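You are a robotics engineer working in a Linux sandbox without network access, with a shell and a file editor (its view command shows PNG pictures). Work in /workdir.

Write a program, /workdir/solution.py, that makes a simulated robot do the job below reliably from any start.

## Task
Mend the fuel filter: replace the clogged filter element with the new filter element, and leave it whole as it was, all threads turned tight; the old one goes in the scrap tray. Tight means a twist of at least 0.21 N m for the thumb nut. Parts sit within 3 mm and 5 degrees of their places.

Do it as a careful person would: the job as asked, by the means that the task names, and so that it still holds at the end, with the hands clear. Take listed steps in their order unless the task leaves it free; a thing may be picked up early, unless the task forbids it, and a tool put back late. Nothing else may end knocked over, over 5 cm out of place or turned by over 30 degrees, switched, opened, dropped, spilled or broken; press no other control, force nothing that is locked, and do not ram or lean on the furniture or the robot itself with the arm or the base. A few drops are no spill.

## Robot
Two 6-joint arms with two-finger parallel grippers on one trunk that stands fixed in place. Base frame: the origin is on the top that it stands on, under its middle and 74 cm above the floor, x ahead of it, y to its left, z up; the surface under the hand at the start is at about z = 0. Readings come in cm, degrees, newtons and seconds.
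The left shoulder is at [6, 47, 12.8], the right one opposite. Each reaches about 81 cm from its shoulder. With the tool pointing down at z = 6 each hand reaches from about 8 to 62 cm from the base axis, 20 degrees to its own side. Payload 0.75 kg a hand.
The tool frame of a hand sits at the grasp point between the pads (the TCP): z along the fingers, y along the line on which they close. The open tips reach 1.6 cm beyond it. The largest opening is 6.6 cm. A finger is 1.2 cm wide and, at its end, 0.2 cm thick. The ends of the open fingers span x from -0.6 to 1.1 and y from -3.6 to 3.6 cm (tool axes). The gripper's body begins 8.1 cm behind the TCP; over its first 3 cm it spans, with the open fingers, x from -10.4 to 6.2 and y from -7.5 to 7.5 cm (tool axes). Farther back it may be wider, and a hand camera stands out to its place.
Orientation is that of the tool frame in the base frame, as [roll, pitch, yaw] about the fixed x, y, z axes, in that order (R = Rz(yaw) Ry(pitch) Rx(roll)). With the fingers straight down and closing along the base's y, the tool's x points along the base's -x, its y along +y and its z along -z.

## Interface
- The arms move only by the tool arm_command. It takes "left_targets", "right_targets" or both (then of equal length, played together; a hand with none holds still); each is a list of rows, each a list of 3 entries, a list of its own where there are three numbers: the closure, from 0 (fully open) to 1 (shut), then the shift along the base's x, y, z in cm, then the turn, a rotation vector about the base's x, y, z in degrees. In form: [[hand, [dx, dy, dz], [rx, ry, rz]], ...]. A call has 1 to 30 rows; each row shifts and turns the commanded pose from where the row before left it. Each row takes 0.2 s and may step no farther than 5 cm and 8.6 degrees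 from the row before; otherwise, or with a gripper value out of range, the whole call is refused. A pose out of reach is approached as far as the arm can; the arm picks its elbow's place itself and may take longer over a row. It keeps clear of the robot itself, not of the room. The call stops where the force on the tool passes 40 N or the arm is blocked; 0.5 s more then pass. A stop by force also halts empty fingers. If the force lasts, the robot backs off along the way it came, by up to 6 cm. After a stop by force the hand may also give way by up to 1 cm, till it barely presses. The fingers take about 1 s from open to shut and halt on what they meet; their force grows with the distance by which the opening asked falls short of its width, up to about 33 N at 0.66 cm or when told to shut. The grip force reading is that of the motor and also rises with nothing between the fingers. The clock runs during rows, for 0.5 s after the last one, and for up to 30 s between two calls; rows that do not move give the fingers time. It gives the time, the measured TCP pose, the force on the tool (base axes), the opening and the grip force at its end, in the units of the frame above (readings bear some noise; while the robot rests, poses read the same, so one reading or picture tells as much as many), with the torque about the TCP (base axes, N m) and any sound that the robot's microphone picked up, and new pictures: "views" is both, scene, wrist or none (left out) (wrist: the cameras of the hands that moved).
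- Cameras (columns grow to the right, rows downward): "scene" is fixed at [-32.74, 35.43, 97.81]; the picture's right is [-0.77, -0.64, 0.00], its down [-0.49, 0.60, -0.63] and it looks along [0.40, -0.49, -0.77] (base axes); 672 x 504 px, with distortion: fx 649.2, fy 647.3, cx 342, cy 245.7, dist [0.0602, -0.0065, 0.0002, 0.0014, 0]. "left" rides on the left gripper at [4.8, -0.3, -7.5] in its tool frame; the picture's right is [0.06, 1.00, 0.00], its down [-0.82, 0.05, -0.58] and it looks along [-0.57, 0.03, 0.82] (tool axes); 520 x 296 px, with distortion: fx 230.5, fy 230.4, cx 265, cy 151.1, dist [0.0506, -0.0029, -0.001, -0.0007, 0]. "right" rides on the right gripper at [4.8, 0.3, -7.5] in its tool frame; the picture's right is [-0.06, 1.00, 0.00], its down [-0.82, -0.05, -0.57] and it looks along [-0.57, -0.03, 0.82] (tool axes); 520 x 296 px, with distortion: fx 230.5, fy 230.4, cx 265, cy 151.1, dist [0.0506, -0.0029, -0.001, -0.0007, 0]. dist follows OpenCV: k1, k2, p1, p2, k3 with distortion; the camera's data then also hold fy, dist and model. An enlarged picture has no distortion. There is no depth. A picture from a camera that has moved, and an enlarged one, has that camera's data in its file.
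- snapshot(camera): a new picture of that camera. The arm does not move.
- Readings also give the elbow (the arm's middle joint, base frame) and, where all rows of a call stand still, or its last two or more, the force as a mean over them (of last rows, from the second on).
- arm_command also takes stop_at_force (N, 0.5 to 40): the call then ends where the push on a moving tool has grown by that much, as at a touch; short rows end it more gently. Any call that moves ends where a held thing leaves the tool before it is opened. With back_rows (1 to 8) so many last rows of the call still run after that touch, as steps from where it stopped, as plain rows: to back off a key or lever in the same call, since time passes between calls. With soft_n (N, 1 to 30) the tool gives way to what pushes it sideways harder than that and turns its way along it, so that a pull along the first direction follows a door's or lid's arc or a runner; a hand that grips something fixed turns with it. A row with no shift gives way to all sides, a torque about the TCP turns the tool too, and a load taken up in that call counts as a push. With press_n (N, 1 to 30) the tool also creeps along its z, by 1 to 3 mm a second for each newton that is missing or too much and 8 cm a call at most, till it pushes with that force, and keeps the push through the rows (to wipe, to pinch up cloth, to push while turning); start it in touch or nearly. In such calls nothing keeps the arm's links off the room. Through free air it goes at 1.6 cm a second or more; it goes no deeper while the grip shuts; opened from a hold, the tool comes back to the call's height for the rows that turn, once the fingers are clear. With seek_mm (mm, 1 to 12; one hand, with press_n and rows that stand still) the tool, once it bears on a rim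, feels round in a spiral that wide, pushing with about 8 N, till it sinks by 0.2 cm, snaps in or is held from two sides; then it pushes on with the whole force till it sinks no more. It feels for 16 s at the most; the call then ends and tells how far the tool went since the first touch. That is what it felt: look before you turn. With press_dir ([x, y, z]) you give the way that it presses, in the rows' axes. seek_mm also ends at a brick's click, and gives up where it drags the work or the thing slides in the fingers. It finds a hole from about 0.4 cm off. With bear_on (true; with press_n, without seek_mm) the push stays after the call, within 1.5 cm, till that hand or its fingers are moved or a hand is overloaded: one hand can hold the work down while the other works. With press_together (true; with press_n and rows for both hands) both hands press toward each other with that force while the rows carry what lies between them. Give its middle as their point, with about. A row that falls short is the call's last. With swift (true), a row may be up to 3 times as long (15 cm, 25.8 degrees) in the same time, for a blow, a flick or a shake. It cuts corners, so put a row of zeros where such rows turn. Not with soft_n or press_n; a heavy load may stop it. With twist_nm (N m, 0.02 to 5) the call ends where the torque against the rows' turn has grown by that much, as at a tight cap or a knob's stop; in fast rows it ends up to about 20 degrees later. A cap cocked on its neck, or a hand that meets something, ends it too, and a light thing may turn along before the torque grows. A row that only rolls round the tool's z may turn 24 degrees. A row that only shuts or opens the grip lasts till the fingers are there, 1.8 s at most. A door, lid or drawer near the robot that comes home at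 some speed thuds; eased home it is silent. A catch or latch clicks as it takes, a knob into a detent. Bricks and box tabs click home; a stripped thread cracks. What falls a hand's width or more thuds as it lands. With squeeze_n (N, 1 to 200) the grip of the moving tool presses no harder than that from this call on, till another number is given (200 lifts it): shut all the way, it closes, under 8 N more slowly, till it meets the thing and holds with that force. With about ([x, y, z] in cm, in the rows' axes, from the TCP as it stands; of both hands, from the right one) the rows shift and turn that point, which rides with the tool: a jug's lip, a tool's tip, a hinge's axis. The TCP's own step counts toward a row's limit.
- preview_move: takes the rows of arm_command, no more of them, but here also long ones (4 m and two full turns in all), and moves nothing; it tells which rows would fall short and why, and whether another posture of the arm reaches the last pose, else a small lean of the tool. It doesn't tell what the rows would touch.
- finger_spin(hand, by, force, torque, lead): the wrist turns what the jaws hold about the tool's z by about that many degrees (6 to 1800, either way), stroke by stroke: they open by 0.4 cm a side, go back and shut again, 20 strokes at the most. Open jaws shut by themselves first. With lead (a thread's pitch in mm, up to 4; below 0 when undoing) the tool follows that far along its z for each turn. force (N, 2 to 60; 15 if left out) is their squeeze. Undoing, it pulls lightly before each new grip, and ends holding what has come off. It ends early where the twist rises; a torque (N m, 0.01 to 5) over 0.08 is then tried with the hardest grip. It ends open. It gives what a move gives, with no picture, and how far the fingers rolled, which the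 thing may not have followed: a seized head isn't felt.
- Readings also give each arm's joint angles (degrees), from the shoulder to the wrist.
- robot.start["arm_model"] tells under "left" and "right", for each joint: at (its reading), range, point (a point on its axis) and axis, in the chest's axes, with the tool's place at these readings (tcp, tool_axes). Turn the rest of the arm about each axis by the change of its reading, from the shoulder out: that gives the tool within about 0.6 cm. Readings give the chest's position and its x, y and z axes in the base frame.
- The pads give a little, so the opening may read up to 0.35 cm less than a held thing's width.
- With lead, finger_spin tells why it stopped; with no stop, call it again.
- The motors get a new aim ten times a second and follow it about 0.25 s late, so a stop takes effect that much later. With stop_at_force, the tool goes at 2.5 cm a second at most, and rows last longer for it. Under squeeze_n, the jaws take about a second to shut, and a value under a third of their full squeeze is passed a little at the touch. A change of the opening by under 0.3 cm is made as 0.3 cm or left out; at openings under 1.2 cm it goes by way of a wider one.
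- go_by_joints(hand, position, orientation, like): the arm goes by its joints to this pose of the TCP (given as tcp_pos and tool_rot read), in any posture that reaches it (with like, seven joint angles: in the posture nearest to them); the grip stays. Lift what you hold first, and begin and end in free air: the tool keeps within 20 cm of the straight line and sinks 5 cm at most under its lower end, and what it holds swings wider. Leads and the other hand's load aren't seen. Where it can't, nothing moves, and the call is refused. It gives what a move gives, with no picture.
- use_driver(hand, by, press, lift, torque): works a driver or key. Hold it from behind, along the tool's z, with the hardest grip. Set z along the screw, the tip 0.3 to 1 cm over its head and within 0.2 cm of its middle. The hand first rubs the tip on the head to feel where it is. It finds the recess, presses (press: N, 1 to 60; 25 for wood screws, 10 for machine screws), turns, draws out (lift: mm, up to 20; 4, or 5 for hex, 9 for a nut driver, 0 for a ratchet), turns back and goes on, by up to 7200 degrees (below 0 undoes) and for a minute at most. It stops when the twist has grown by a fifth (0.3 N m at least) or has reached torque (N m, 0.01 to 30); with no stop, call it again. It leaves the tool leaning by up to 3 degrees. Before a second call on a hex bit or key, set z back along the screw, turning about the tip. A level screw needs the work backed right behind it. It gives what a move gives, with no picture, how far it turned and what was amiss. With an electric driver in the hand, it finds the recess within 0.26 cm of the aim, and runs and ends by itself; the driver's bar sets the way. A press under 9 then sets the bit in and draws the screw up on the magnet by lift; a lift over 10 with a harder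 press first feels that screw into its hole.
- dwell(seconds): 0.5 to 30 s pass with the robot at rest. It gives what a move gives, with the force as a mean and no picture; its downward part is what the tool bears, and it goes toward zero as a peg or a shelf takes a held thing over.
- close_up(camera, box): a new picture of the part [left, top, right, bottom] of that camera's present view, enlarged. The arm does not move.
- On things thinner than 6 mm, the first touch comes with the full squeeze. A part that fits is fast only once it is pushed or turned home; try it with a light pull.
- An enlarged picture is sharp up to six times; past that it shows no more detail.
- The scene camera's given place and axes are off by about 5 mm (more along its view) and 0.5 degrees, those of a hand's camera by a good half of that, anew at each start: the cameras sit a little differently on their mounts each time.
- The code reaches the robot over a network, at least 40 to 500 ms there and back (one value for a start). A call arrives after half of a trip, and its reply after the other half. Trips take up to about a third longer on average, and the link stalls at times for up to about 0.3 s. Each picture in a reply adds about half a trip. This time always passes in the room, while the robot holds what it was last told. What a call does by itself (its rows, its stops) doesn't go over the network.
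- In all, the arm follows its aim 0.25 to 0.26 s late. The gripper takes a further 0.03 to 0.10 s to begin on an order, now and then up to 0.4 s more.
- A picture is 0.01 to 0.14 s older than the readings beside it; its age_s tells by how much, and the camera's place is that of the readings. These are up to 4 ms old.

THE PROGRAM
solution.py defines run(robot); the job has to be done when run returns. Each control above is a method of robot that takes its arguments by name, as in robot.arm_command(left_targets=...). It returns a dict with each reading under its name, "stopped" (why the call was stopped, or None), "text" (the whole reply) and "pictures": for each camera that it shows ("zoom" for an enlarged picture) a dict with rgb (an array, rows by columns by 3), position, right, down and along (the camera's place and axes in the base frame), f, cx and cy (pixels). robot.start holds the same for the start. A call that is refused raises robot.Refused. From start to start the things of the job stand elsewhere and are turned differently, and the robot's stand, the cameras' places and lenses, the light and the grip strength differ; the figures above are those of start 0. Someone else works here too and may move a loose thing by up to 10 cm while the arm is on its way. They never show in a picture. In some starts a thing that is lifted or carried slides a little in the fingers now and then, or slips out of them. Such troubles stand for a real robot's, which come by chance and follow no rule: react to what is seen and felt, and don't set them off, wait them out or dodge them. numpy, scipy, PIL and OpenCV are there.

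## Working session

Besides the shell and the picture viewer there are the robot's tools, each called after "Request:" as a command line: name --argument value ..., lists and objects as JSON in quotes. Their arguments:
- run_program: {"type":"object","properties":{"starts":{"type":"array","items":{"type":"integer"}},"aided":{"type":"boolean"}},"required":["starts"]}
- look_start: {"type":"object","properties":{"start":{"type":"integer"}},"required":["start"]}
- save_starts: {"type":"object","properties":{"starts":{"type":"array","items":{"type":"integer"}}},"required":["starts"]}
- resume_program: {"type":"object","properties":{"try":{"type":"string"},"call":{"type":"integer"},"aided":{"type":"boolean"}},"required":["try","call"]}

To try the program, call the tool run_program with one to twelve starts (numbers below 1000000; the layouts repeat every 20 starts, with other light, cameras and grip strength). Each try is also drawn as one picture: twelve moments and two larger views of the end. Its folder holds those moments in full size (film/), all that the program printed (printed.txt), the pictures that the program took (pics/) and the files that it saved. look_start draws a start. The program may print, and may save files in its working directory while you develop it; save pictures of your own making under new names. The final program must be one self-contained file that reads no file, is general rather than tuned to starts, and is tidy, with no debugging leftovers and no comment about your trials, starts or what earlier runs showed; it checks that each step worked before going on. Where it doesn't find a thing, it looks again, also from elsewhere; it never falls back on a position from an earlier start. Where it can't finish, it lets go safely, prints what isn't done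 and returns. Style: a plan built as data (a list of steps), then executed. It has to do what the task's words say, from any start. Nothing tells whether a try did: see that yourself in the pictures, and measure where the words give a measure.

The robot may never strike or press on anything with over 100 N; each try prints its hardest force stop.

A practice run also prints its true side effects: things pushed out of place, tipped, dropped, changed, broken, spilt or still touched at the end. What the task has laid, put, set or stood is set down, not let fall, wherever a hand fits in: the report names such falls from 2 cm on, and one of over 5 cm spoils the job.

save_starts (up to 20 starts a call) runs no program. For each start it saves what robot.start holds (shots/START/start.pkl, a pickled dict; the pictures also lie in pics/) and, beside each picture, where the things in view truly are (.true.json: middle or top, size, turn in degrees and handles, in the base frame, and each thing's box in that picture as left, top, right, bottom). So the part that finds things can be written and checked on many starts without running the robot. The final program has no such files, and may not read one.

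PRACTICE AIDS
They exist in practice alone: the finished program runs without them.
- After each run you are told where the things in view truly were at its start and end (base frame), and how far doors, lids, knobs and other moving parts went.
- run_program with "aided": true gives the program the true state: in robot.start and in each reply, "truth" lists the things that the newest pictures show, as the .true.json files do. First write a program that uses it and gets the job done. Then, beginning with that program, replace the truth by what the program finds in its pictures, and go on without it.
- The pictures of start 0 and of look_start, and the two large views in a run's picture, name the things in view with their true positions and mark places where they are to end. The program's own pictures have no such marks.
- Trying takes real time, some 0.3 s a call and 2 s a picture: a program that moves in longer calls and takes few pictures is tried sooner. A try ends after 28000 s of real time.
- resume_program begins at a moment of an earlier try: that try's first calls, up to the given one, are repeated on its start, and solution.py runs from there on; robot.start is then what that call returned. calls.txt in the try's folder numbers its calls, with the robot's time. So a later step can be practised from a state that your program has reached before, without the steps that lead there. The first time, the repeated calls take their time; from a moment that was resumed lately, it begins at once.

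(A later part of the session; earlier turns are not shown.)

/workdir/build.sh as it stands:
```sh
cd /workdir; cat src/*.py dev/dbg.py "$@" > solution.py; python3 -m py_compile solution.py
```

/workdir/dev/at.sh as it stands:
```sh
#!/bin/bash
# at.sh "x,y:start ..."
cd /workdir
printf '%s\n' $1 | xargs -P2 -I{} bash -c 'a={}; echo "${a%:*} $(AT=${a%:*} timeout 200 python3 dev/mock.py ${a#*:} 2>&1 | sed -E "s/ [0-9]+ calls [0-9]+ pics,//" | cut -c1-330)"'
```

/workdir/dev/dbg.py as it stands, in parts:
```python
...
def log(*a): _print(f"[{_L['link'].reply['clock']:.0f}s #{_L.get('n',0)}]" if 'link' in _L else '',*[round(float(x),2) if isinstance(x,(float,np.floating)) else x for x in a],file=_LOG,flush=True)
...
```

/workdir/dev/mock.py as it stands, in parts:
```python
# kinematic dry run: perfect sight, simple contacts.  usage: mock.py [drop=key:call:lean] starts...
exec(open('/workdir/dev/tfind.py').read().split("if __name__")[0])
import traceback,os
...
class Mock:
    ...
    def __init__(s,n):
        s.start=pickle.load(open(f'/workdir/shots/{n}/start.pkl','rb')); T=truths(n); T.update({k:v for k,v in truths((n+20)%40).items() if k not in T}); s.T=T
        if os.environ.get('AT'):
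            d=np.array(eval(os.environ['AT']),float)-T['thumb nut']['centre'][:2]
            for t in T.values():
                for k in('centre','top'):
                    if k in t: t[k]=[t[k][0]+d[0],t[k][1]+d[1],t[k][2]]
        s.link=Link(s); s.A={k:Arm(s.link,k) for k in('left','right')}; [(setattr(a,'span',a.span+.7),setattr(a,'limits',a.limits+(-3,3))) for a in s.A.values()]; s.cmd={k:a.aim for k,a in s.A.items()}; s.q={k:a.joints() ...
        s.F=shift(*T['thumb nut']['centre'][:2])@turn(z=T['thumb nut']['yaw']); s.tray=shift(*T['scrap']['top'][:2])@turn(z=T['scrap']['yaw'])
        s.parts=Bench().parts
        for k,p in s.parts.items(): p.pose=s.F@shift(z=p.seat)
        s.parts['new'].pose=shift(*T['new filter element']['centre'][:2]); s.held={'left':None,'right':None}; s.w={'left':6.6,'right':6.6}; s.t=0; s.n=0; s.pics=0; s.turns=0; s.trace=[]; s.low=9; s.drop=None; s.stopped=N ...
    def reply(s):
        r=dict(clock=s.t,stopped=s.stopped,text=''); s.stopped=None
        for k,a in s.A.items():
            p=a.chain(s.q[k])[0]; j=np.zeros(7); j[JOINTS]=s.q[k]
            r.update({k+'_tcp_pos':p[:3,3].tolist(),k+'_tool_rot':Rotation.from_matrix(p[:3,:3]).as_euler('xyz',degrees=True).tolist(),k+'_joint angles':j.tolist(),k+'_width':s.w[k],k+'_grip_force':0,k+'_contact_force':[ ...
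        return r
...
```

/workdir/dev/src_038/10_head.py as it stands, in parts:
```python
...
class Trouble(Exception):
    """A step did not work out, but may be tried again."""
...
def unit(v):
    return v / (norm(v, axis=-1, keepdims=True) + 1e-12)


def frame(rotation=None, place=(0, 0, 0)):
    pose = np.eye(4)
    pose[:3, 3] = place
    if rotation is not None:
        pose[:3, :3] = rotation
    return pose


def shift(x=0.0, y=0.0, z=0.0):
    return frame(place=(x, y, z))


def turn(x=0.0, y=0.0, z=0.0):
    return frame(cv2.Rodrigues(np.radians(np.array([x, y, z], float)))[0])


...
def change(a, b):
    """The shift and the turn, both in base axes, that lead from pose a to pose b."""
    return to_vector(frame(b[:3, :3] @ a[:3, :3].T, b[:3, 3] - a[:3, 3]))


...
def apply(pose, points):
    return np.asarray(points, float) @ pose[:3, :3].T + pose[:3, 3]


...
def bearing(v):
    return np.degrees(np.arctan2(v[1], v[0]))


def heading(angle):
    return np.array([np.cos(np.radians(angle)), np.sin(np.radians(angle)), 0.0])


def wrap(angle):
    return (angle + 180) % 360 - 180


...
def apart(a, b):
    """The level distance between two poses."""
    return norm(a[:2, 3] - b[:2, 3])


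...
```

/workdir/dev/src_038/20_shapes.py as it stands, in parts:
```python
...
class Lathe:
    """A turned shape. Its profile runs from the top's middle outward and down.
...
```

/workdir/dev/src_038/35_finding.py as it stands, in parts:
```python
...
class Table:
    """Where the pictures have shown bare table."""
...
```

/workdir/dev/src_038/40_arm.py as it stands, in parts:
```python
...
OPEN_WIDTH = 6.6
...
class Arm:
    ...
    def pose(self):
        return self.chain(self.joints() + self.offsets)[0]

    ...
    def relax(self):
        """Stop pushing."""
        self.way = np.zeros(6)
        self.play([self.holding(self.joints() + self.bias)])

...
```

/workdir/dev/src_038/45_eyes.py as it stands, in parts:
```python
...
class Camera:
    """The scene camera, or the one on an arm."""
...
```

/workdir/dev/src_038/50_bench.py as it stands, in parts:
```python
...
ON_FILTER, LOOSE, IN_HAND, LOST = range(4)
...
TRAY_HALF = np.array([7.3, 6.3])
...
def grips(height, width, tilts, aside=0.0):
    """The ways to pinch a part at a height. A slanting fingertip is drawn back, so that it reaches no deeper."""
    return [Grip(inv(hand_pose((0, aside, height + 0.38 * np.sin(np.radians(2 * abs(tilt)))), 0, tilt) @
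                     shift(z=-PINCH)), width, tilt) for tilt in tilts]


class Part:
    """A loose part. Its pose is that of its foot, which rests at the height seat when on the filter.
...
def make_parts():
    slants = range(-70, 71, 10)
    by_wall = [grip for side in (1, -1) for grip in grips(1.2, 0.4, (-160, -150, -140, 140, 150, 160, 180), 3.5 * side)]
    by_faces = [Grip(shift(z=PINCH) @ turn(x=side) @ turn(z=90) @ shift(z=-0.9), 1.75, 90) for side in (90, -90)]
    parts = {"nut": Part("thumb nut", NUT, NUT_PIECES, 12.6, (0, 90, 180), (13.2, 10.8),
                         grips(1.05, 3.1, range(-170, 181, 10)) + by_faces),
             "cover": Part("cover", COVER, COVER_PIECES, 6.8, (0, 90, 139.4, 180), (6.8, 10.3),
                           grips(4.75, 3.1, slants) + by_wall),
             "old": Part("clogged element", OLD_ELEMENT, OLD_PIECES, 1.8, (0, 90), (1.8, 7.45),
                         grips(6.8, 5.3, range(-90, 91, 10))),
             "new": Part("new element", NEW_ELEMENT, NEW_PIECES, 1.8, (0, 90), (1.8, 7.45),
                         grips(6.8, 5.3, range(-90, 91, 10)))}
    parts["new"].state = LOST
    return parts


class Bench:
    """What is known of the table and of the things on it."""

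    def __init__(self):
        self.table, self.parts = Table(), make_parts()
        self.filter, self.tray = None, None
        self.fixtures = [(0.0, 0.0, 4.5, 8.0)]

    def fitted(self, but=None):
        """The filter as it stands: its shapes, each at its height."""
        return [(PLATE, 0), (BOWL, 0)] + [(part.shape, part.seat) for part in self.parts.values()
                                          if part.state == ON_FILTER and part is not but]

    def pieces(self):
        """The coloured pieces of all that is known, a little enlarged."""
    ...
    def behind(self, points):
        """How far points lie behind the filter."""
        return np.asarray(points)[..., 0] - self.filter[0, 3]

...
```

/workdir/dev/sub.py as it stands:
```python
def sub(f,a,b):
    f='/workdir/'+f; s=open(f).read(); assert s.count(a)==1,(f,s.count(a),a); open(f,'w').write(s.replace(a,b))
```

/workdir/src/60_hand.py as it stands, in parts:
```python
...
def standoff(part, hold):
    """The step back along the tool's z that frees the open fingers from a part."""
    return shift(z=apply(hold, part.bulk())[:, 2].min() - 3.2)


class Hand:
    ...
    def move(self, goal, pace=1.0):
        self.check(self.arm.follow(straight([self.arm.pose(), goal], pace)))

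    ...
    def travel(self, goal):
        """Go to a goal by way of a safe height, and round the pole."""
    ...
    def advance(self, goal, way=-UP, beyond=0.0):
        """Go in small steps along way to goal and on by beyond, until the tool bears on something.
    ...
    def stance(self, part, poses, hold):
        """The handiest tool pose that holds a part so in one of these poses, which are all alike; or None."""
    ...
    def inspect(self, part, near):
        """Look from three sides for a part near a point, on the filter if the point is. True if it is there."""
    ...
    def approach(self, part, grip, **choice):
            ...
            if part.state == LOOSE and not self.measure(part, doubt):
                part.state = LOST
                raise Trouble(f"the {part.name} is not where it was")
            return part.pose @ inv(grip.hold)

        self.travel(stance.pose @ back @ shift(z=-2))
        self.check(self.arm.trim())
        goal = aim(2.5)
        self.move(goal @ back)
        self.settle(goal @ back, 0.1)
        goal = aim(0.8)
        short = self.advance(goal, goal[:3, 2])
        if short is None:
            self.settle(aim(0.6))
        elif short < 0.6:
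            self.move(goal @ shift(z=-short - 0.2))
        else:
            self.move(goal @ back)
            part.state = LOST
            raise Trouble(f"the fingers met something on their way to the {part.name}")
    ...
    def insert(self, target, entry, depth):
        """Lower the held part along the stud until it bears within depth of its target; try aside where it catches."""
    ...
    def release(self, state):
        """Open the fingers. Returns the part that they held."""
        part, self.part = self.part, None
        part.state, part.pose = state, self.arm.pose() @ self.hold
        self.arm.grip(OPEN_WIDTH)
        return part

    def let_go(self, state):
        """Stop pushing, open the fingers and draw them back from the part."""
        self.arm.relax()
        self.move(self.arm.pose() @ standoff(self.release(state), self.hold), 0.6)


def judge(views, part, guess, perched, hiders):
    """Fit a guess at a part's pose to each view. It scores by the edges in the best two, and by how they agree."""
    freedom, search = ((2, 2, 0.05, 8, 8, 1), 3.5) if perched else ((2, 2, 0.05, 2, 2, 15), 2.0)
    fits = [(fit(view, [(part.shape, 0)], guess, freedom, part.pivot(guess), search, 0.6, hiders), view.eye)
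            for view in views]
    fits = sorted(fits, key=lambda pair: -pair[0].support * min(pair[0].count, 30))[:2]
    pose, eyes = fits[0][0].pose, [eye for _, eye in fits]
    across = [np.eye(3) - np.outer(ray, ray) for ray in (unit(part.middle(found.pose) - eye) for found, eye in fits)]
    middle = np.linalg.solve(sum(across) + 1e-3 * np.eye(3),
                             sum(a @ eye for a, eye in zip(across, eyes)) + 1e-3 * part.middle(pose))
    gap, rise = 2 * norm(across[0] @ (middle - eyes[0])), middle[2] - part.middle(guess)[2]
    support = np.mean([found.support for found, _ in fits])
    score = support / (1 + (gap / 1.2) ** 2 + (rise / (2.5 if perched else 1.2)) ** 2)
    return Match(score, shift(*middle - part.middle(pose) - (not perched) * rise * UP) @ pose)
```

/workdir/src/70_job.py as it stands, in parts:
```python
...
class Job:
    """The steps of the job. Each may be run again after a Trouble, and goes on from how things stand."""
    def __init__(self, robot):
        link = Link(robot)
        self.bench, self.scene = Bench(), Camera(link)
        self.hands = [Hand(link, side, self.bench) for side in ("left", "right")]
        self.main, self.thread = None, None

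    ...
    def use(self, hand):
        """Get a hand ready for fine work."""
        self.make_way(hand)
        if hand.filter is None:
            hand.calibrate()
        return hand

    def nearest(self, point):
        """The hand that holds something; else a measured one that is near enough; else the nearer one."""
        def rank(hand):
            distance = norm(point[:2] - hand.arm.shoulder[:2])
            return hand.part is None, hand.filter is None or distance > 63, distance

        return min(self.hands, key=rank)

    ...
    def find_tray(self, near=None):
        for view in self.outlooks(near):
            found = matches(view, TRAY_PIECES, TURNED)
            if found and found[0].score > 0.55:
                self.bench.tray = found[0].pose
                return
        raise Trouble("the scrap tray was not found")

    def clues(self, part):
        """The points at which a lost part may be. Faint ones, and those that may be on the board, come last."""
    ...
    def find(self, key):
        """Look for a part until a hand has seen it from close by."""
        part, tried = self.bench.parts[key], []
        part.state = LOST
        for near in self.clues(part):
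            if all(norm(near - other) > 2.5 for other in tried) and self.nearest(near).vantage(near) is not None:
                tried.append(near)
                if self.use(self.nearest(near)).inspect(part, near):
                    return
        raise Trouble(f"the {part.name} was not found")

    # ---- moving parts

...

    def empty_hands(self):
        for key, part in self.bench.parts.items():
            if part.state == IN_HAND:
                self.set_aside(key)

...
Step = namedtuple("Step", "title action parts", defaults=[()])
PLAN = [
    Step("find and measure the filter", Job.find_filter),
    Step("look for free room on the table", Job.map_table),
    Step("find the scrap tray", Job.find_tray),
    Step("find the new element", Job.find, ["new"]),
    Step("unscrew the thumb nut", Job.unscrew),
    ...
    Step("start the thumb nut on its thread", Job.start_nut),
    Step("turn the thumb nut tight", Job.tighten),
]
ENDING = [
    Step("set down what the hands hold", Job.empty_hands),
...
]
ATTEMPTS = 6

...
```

```bash
cd /workdir && python3 - <<'E'
import sys; sys.path.insert(0,'/workdir/dev')
from sub import sub
# the side on which board and wall are
sub('src/50_bench.py','''    """What is known of the table and of the things on it."""

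    def __init__(self):
        self.table, self.parts = Table(), make_parts()
        self.filter, self.tray = None, None
''','''    """What is known of the table and of the things on it. The scene camera's gaze tells its front from its back."""

    def __init__(self, gaze):
        self.table, self.parts = Table(), make_parts()
        self.rear = -1 if gaze[0] < -0.1 else 1
        self.filter, self.tray, self.tray_home = None, None, None
''')
sub('src/50_bench.py','return np.asarray(points)[..., 0] - self.filter[0, 3]','return self.rear * (np.asarray(points)[..., 0] - self.filter[0, 3])')
sub('src/70_job.py','''        self.bench, self.scene = Bench(), Camera(link)
''','''        self.scene = Camera(link)
        self.bench = Bench(self.scene.lens["along"])
''')
# the tray
sub('src/50_bench.py','''    parts["new"].state = LOST
    return parts
''','''    parts["new"].state = LOST
    return parts


TRAY_WALL = Part("tray's wall", Lathe((0, 3.5, None), (0.3, 3.5, None), (0.3, 0, None)), [], 0, [0], [],
                 grips(2.4, 0.2, range(-40, 41, 10)))
''')
sub('src/60_hand.py','''        self.move(self.arm.pose() @ standoff(self.release(state), self.hold), 0.6)
''','''        self.move(self.arm.pose() @ standoff(self.release(state), self.hold), 0.6)

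    def draw_tray(self, goal):
        """Pinch the tray by the wall that faces a goal, and slide it there."""
        tray, back = self.bench.tray, shift(z=-6)
        yaw = 90 * round(bearing(apply(inv(tray), goal[:3, 3])) / 90)
        walls = [shift(*TRAY_HALF * heading(yaw)[:2]) @ turn(z=yaw + side) @ shift(along)
                 for side in (90, -90) for along in (0, 4, -4)]
        ways = [[self.stance(TRAY_WALL, np.array([place @ wall]), grip.hold) for place in (tray, goal)]
                for wall in walls for grip in TRAY_WALL.grips]
        if not any(map(all, ways)):
            raise Trouble(f"the {self.arm.side} hand cannot get at the scrap tray")
        start, end = min(filter(all, ways), key=lambda way: way[0].effort + way[1].effort)
        self.arm.grip(4.5)
        self.travel(start.pose @ back)
        if self.advance(start.pose, start.pose[:3, 2]) is None:
            self.arm.grip(0)
            self.move(end.pose, 0.5)
            self.arm.relax()
            self.arm.grip(3.0)
        self.move(self.arm.pose() @ back)
        self.arm.grip(OPEN_WIDTH)
''')
sub('src/70_job.py','''                self.bench.tray = found[0].pose
                return
''','''                self.bench.tray = found[0].pose
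                if near is None:
                    self.bench.tray_home = self.bench.tray
                return
''')
sub('src/70_job.py','''                if self.use(self.nearest(near)).inspect(part, near):
                    return
''','''                if self.use(self.nearest(near)).inspect(part, near):
                    if apart(part.pose, self.bench.tray) < 17:  # it may have fallen against the tray
                        self.find_tray(self.bench.tray)
                    return
''')
sub('src/70_job.py','''    def empty_hands(self):
''','''    def put_tray_back(self):
        """Draw the tray back to its place if a falling part has pushed it."""
        bench = self.bench
        for _ in range(3):
            self.find_tray(bench.tray)
            swung = wrap(4 * change(bench.tray, bench.tray_home)[5]) / 4
            if apart(bench.tray, bench.tray_home) < 3.2 and abs(swung) < 25:
                return
            self.find("old")
            goal = frame(bench.tray[:3, :3], bench.tray_home[:3, 3]) @ turn(z=swung)
            self.use(self.nearest(bench.tray[:3, 3])).draw_tray(goal)
        raise Trouble("the scrap tray is out of place")

    def empty_hands(self):
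''')
sub('src/70_job.py','''    Step("turn the thumb nut tight", Job.tighten),
''','''    Step("turn the thumb nut tight", Job.tighten),
    Step("see that the scrap tray is in its place", Job.put_tray_back),
''')
sub('src/70_job.py','ATTEMPTS = 6','ATTEMPTS = 8')
# remember what the fingers met
sub('src/60_hand.py','''        else:
            self.move(goal @ back)
            part.state = LOST
''','''        else:
            tips = apply(self.arm.pose(), [(0, side * 3.4, 1.6) for side in (1, -1)])
            self.bench.fixtures += [(x, y, 0.45, z + 0.5) for x, y, z in tips]
            self.move(goal @ back)
            part.state = LOST
''')
sub('dev/mock.py','s.parts=Bench().parts','s.parts=make_parts()')
E
cat > dev/t10.py <<'E'
def push_tray(job):
    b=job.bench; job.find_tray(b.tray); job.find('old')
    away=unit(b.tray[:3,3]-b.filter[:3,3]); k=int(job.scene.link.reply['clock'])%2*2-1
    job.use(job.nearest(b.tray[:3,3])).draw_tray(shift(*turn(z=70*k)[:3,:3]@away*6)@b.tray@turn(z=15*k))
def push_empty(job):
    pass
PLAN.insert(8,Step('stage: push the tray',push_tray)); PLAN[9:]=PLAN[-1:]
E
dev/at.sh "13,5:19 27,5:1 12,-10:0 27,-15:3" | cut -c1-210; ./build.sh dev/t10.py
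```

```text
27,5 1 750s leaflet 9.0 pole 0.0 cpu 10 call calr (15,16) l0 (14,2) l0 (30,28) r20 l0 l0
13,5 19 762s leaflet 9.0 pole 0.0 cpu 11 call (26,15) l0 (0,18) calr r10 (10,-18) l0 l0 l0
12,-10 0 693s leaflet 9.0 pole 0.0 cpu 10 calr (0,-21) r0 (26,-20) r20 (15,10) r0 r0 r0
27,-15 3 687s leaflet 9.0 pole 0.0 cpu 9 calr (15,-26) r0 (27,-32) r20 (30,8) r0 r0 r0
```

Request:
run_program --starts '[40,42,49,79]' --aided true

```text
start 40: the program ran to its end; ended at 800 s after 411 calls; force stops 0; side effects: ws scrap was pushed out of place; picture: runs/043_start40/film.png
truly, at the start (base frame, cm): new filter element middle [12.9, -23.5, 4.1], turned -125.0 degrees; filter cover middle [12.0, -10.0, 9.7], turned -90.0 degrees; thumb nut middle [12.0, -10.0, 13.5], turned -90.0 degrees; scrap top [15.0, 11.0, 0.4], turned -90.0 degrees; leaflet middle [40.3, -6.0, 13.3], turned -72.0 degrees; duct tape middle [44.0, -65.0, 2.4], turned -30.0 degrees; valve pack middle [14.4, 26.0, 1.1], turned 180.0 degrees
truly, at the end (base frame, cm): new filter element middle [12.9, -23.5, 4.1], turned -125.0 degrees; filter cover middle [24.2, -12.2, 2.9], turned -108.0 degrees; thumb nut middle [-1.1, -18.3, 0.9], turned -59.0 degrees; clogged filter element middle [19.8, 10.5, 4.5], turned -142.0 degrees; scrap top [20.5, 12.2, 0.4], turned -104.0 degrees; duct tape middle [44.0, -65.0, 2.4], turned -30.0 degrees; valve pack middle [14.4, 26.0, 1.1], turned 180.0 degrees
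put the clogged element in the scrap tray: the clogged element slipped out of the fingers
stage: push the tray: the right hand cannot get at the scrap tray
stage: push the tray: the right hand cannot get at the scrap tray
see that the scrap tray is in its place: the right hand cannot get at the scrap tray
see that the scrap tray is in its place: the right hand cannot get at the scrap tray
see that the scrap tray is in its place: the right hand cannot get at the scrap tray
see that the scrap tray is in its place: the right hand cannot get at the scrap tray
see that the scrap tray is in its place: the right hand cannot get at the scrap tray
see that the scrap tray is in its place: the right hand cannot get at the scrap tray
see that the scrap tray is in its place: the right hand cannot get at the scrap tray
see that the scrap tray is in its place: the right hand cannot get at the scrap tray
Not done: see that the scrap tray is in its place

start 42: the program ran to its end; ended at 539 s after 297 calls; force stops 0; side effects: none; picture: runs/043_start42/film.png
truly, at the start (base frame, cm): new filter element middle [30.6, -14.7, 4.1], turned -28.0 degrees; filter cover middle [27.0, 5.0, 9.7], turned -90.0 degrees; thumb nut middle [27.0, 5.0, 13.5], turned -90.0 degrees; scrap top [30.0, 26.0, 0.4], turned -90.0 degrees; scrap tray middle [30.0, 26.0, 1.8], turned -90.0 degrees; leaflet middle [54.0, 9.1, 13.3], turned -86.0 degrees; valve pack middle [29.4, 41.0, 1.1], turned 180.0 degrees; ball bearing middle [3.4, 9.0, 0.7], turned -97.0 degrees
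truly, at the end (base frame, cm): new filter element middle [30.6, -14.7, 4.1], turned -28.0 degrees; filter cover middle [14.1, 18.7, 2.9], turned -101.0 degrees; thumb nut middle [13.8, 8.3, 0.9], turned -78.0 degrees; clogged filter element middle [29.9, 27.8, 4.5], turned -65.0 degrees; scrap top [29.6, 26.0, 0.4], turned -90.0 degrees; valve pack middle [29.4, 41.0, 1.1], turned 180.0 degrees; scrap tray middle [29.6, 26.0, 1.8], turned -90.0 degrees; duct tape middle [59.0, -50.0, 2.4], turned -30.0 degrees
Done: the filter is whole and tight with the new element, and the old one is in the scrap tray.

start 49: the program ran to its end; ended at 554 s after 293 calls; force stops 0; side effects: none; picture: runs/043_start49/film.png
truly, at the start (base frame, cm): new filter element middle [16.3, -24.6, 4.1], turned 92.0 degrees; filter cover middle [27.0, -15.0, 9.7], turned -90.0 degrees; thumb nut middle [27.0, -15.0, 13.5], turned -90.0 degrees; scrap top [30.0, 6.0, 0.4], turned -90.0 degrees; leaflet middle [53.7, -14.4, 13.3], turned -93.0 degrees; valve pack middle [29.4, 21.0, 1.1], turned 180.0 degrees
truly, at the end (base frame, cm): new filter element middle [16.3, -24.6, 4.1], turned 92.0 degrees; filter cover middle [29.7, -30.2, 2.9], turned -111.0 degrees; thumb nut middle [14.8, -6.3, 0.9], turned -64.0 degrees; clogged filter element middle [30.6, 5.0, 4.5], turned -52.0 degrees; scrap top [30.0, 6.1, 0.4], turned -91.0 degrees; valve pack middle [29.4, 21.0, 1.1], turned 180.0 degrees
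Done: the filter is whole and tight with the new element, and the old one is in the scrap tray.

start 79: the program ran to its end; ended at 645 s after 367 calls; force stops 0; side effects: none; picture: runs/043_start79/film.png
truly, at the start (base frame, cm): new filter element middle [11.2, 18.9, 4.1], turned -102.0 degrees; filter cover middle [13.0, 5.0, 9.7], turned 90.0 degrees; thumb nut middle [13.0, 5.0, 13.5], turned 90.0 degrees; scrap top [10.0, -16.0, 0.4], turned 90.0 degrees; ball bearing middle [36.6, 1.0, 0.7], turned 83.0 degrees; scrap tray middle [10.0, -16.0, 1.8], turned 90.0 degrees; valve pack middle [10.6, -31.0, 1.1], turned 0.0 degrees
truly, at the end (base frame, cm): new filter element middle [11.2, 18.9, 4.1], turned -102.0 degrees; filter cover middle [24.6, 15.2, 2.9], turned 106.0 degrees; thumb nut middle [26.1, 4.5, 0.9], turned 94.0 degrees; clogged filter element middle [9.7, -17.6, 4.5], turned 91.0 degrees; scrap top [10.0, -16.1, 0.4], turned 90.0 degrees; valve pack middle [10.6, -31.0, 1.1], turned 0.0 degrees
set the cover aside: the cover slipped out of the fingers
Done: the filter is whole and tight with the new element, and the old one is in the scrap tray.
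```

```bash
cd /workdir && python3 - <<'E'
import sys,re; sys.path.insert(0,'/workdir/dev')
from sub import sub
s=open('src/60_hand.py').read(); a=s.index('    def draw_tray'); b=s.index('\n\ndef judge')
s=s[:a]+'''    def tray_ways(self, goal):
        """The ways to slide the tray to a goal by one of its walls: a stance at each end."""
        walls = [shift(*TRAY_HALF * heading(yaw)[:2]) @ turn(z=yaw + side) @ shift(along)
                 for yaw, side, along in product(range(0, 360, 90), (90, -90), (0, 4, -4))]
        ways = [[self.stance(TRAY_WALL, np.array([place @ wall]), grip.hold) for place in (self.bench.tray, goal)]
                for wall, grip in product(walls, TRAY_WALL.grips)]
        return [way for way in ways if all(way)]

    def slide(self, start, end):
        """Pinch a thin wall at one tool pose, and let go of it at another."""
        back = shift(z=-6)
        self.arm.grip(4.5)
        self.travel(start @ back)
        if self.advance(start, start[:3, 2]) is None:
            self.arm.grip(0)
            self.move(end, 0.5)
            self.arm.relax()
            self.arm.grip(3.0)
        self.move(self.arm.pose() @ back)
        self.arm.grip(OPEN_WIDTH)
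'''+s[b:]
open('src/60_hand.py','w').write(s)
sub('src/70_job.py','''            self.use(self.nearest(bench.tray[:3, 3])).draw_tray(goal)
''','''            ways = [(hand, *way) for hand in self.hands for way in hand.tray_ways(goal)]
            if ways:
                hand, start, end = min(ways, key=lambda way: way[1].effort + way[2].effort)
                self.use(hand).slide(start.pose, end.pose)
''')
sub('src/50_bench.py','grips(2.4, 0.2, range(-40, 41, 10))','grips(2.7, 0.2, range(-40, 41, 20))')
E
cat > dev/t10.py <<'E'
def push_tray(job):
    b=job.bench; job.find_tray(b.tray); job.find('old')
    away=unit(b.tray[:3,3]-b.filter[:3,3]); k=int(job.scene.link.reply['clock'])%2*2-1
    goal=shift(*turn(z=80*k)[:3,:3]@away*6)@b.tray@turn(z=30*k); t=_time.process_time()
    ways=[(h,*w) for h in job.hands for w in h.tray_ways(goal)]; h,s,e=min(ways,key=lambda w:w[1].effort+w[2].effort); log(len(ways),h.arm.side,s.effort,e.effort,_time.process_time()-t)
    job.use(h).slide(s.pose,e.pose)
PLAN.insert(8,Step('stage: push the tray',push_tray)); PLAN[9:]=PLAN[-1:]
E
./build.sh dev/t10.py
```

```text
(no output)
```

Request:
run_program --starts '[40,48,41,99]' --aided true

```text
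start 40: the program ran to its end; ended at 604 s after 323 calls; force stops 0; side effects: none; picture: runs/044_start40/film.png
truly, at the start (base frame, cm): new filter element middle [12.9, -23.5, 4.1], turned -125.0 degrees; filter cover middle [12.0, -10.0, 9.7], turned -90.0 degrees; thumb nut middle [12.0, -10.0, 13.5], turned -90.0 degrees; scrap top [15.0, 11.0, 0.4], turned -90.0 degrees; leaflet middle [40.3, -6.0, 13.3], turned -72.0 degrees; duct tape middle [44.0, -65.0, 2.4], turned -30.0 degrees; valve pack middle [14.4, 26.0, 1.1], turned 180.0 degrees
truly, at the end (base frame, cm): new filter element middle [12.9, -23.5, 4.1], turned -125.0 degrees; filter cover middle [24.3, -19.5, 2.9], turned -114.0 degrees; thumb nut middle [-1.2, -18.0, 0.9], turned -67.0 degrees; clogged filter element middle [14.2, 8.0, 4.5], turned -115.0 degrees; scrap top [13.9, 9.7, 0.4], turned -88.0 degrees; duct tape middle [44.0, -65.0, 2.4], turned -30.0 degrees; valve pack middle [14.4, 26.0, 1.1], turned 180.0 degrees
Done: the filter is whole and tight with the new element, and the old one is in the scrap tray.

start 48: the program ran to its end; ended at 614 s after 306 calls; force stops 0; side effects: none; picture: runs/044_start48/film.png
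truly, at the start (base frame, cm): new filter element middle [21.5, -24.3, 4.1], turned 32.0 degrees; filter cover middle [12.0, -10.0, 9.7], turned -90.0 degrees; thumb nut middle [12.0, -10.0, 13.5], turned -90.0 degrees; scrap top [15.0, 11.0, 0.4], turned -90.0 degrees; leaflet middle [40.4, -16.1, 13.3], turned -90.0 degrees; duct tape middle [44.0, -65.0, 2.4], turned -30.0 degrees; valve pack middle [14.4, 26.0, 1.1], turned 180.0 degrees
truly, at the end (base frame, cm): new filter element middle [21.5, -24.3, 4.1], turned 32.0 degrees; filter cover middle [9.6, -25.7, 2.9], turned -90.0 degrees; thumb nut middle [-0.9, -18.3, 0.9], turned -71.0 degrees; clogged filter element middle [14.8, 9.3, 4.5], turned -89.0 degrees; scrap top [14.7, 10.9, 0.4], turned -89.0 degrees; duct tape middle [44.0, -65.0, 2.4], turned -30.0 degrees; valve pack middle [14.4, 26.0, 1.1], turned 180.0 degrees; leaflet middle [40.4, -16.1, 13.3], turned -90.0 degrees
Done: the filter is whole and tight with the new element, and the old one is in the scrap tray.

start 41: the program ran to its end; ended at 546 s after 320 calls; force stops 0; side effects: none; picture: runs/044_start41/film.png
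truly, at the start (base frame, cm): new filter element middle [37.2, -13.5, 4.1], turned -56.0 degrees; filter cover middle [27.0, 5.0, 9.7], turned -90.0 degrees; thumb nut middle [27.0, 5.0, 13.5], turned -90.0 degrees; scrap top [30.0, 26.0, 0.4], turned -90.0 degrees; scrap tray middle [30.0, 26.0, 1.8], turned -90.0 degrees; valve pack middle [29.4, 41.0, 1.1], turned 180.0 degrees; leaflet middle [59.1, -1.4, 13.3], turned -94.0 degrees; ball bearing middle [3.4, 9.0, 0.7], turned -97.0 degrees
truly, at the end (base frame, cm): new filter element middle [37.2, -13.5, 4.1], turned -56.0 degrees; filter cover middle [14.2, 16.7, 2.9], turned -101.0 degrees; thumb nut middle [13.9, 4.7, 0.9], turned -101.0 degrees; clogged filter element middle [30.1, 27.2, 4.5], turned -77.0 degrees; scrap top [29.4, 25.5, 0.4], turned -90.0 degrees; valve pack middle [29.4, 41.0, 1.1], turned 180.0 degrees; scrap tray middle [29.4, 25.5, 1.8], turned -90.0 degrees; duct tape middle [59.0, -50.0, 2.4], turned -30.0 degrees
Done: the filter is whole and tight with the new element, and the old one is in the scrap tray.

start 99: the program ran to its end; ended at 632 s after 338 calls; force stops 0; side effects: none; picture: runs/044_start99/film.png
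truly, at the start (base frame, cm): new filter element middle [11.2, 18.9, 4.1], turned -102.0 degrees; filter cover middle [13.0, 5.0, 9.7], turned 90.0 degrees; thumb nut middle [13.0, 5.0, 13.5], turned 90.0 degrees; scrap top [10.0, -16.0, 0.4], turned 90.0 degrees; ball bearing middle [36.6, 1.0, 0.7], turned 83.0 degrees
truly, at the end (base frame, cm): new filter element middle [11.2, 18.9, 4.1], turned -102.0 degrees; filter cover middle [24.7, 15.2, 2.9], turned 109.0 degrees; thumb nut middle [26.2, 4.8, 0.9], turned 95.0 degrees; clogged filter element middle [9.8, -17.8, 4.5], turned 93.0 degrees; scrap top [10.1, -16.1, 0.4], turned 91.0 degrees; valve pack middle [10.6, -31.0, 1.1], turned 0.0 degrees
Done: the filter is whole and tight with the new element, and the old one is in the scrap tray.
```

```bash
cd /workdir && for d in runs/044_*; do echo $d; sed -n '/stage: push/,$p' $d/log.txt | sed 's/  */ /g' | grep -E 'tray \[|PRINT|STOP|advance|\] [0-9]+ (left|right)|TRUTH moved (valve|ball|leaf|fil|new)' | cut -c1-130; done
```

```text
runs/044_start40
[378s #218] tray [14.4 10.5 0. ] 90.0 [[15.0, 11.0, 0.4], -90.0]
[402s #228] tray [14.4 10.8 0. ] 90.0 [[15.0, 11.0, 0.4], -90.0]
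[402s #228] 38 left 9.73 0.95 1.15
[460s #260] advance -> None n 14 end [-0.03 -0.05 -0.03] Fz [1, 1, 1, 0, 2, 0, 1, 1, 1, 0, 0, 1, 1, 1] Fxy [ 0.4 -1. ]
[474s #268] TRUTH moved scrap tray [15. 11. 1.8] -> [ 8. 12.7 1.8] tilt 0
[482s #270] tray [ 7.2 12.6 0. ] -240.0 [[8.0, 12.7, 0.4], -58.0]
[520s #283] tray [ 7.2 12.6 0. ] -240.0 [[8.0, 12.7, 0.4], -58.0]
[545s #301] advance -> None n 15 end [ 0.1 0.06 -0.03] Fz [1, 1, 1, 1, 1, 1, 0, 2, 1, 1, 1, 1, 1, 1, 2] Fxy [-0.3 0.2]
[562s #309] TRUTH moved scrap tray [ 8. 12.7 1.8] -> [13.9 9.7 1.8] tilt 0
[594s #320] tray [13.5 9.3 0. ] 90.0 [[13.9, 9.7, 0.4], -88.0]
[604s #323] PRINT Done: the filter is whole and tight with the new element, and the old one is in the scrap tray.
runs/044_start41
[413s #244] tray [30.3 26.1 0. ] 90.0 [[30.0, 26.0, 0.4], -90.0]
[436s #254] tray [29.1 25.5 0. ] 90.0 [[30.0, 26.0, 0.4], -90.0]
[436s #254] 24 left 11.43 13.09 1.0
[458s #272] advance -> None n 16 end [-0.02 -0.03 0.17] Fz [1, 1, 1, 1, 1, 0, 1, 1, 1, 1, 1, 1, 1, 1, 1, 2] Fxy [ 1. -0.9]
[473s #280] TRUTH moved scrap tray [30. 26. 1.8] -> [35.7 26.4 1.8] tilt 0
[478s #282] tray [34.8 25.5 0. ] 60.0 [[35.7, 26.4, 0.4], -120.0]
[504s #292] tray [35.7 25.8 0. ] 60.0 [[35.7, 26.4, 0.4], -120.0]
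[523s #309] advance -> None n 15 end [-0.11 0.02 -0.09] Fz [1, 0, 2, 1, 1, 0, 0, 0, 0, 0, 1, 1, 1, 0, 1] Fxy [ 0.9 -0.4]
[540s #317] TRUTH moved scrap tray [35.7 26.4 1.8] -> [29.4 25.5 1.8] tilt 0
[540s #317] tray [29.4 24.9 0. ] 90.0 [[29.4, 25.5, 0.4], -90.0]
[546s #320] PRINT Done: the filter is whole and tight with the new element, and the old one is in the scrap tray.
runs/044_start48
[403s #210] tray [14.4 10.8 0. ] 90.0 [[15.0, 11.0, 0.4], -90.0]
[428s #220] tray [14.4 10.8 0. ] 90.0 [[15.0, 11.0, 0.4], -90.0]
[428s #220] 34 left 15.23 3.09 1.42
[493s #253] advance -> None n 15 end [-0.03 0.08 -0.01] Fz [0, 0, 1, 1, 0, 1, 0, 1, 1, 1, 0, 2, 0, 0, 0] Fxy [ 0.8 -1.4]
[511s #261] TRUTH moved scrap tray [15. 11. 1.8] -> [20.9 11. 1.8] tilt 0
[519s #263] tray [20.1 11.1 0. ] 60.0 [[20.9, 11.0, 0.4], -120.0]
[557s #275] tray [20.4 11.1 0. ] 60.0 [[20.9, 11.0, 0.4], -120.0]
[587s #294] advance -> None n 16 end [ 0.01 0.03 -0.01] Fz [0, 0, 1, 1, 2, 0, 0, -1, 1, 2, 0, 0, 0, 1, 1, 1] Fxy [-0.6 0.2]
[603s #302] TRUTH moved scrap tray [20.9 11. 1.8] -> [14.7 10.9 1.8] tilt 0
[610s #304] tray [14.1 10.8 0. ] 90.0 [[14.7, 10.9, 0.4], -89.0]
[614s #306] PRINT Done: the filter is whole and tight with the new element, and the old one is in the scrap tray.
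runs/044_start99
[462s #253] tray [ 9.9 -16.2 0. ] 90.0 [[10.0, -16.0, 0.4], 90.0]
[500s #267] tray [ 9.9 -16.5 0. ] 90.0 [[10.0, -16.0, 0.4], 90.0]
[500s #267] 43 right 13.47 3.28 1.13
[522s #284] advance -> None n 15 end [ 0.01 -0. 0.03] Fz [1, 0, 1, 1, 0, 0, 1, 1, 2, 2, 1, 0, 1, 1, 2] Fxy [ 0.7 -0.3]
[538s #292] TRUTH moved scrap tray [ 10. -16. 1.8] -> [ 15.7 -18.7 1.8] tilt 0
[547s #295] tray [ 16.2 -19.2 0. ] -240.0 [[15.7, -18.7, 0.4], 121.0]
[583s #308] tray [ 16.2 -19.2 0. ] -240.0 [[15.7, -18.7, 0.4], 121.0]
[608s #326] advance -> None n 15 end [-0.05 0.02 0.02] Fz [1, 1, 0, 1, 1, 1, 1, 2, 1, 1, 1, 0, 1, 0, 0] Fxy [-0.2 -0.5]
[622s #334] TRUTH moved scrap tray [ 15.7 -18.7 1.8] -> [ 10.1 -16.1 1.8] tilt 0
[629s #336] tray [ 10.2 -16.8 0. ] 90.0 [[10.1, -16.1, 0.4], 91.0]
[632s #338] PRINT Done: the filter is whole and tight with the new element, and the old one is in the scrap tray.
```

```bash
cd /workdir && ./build.sh
```

```text
(no output)
```

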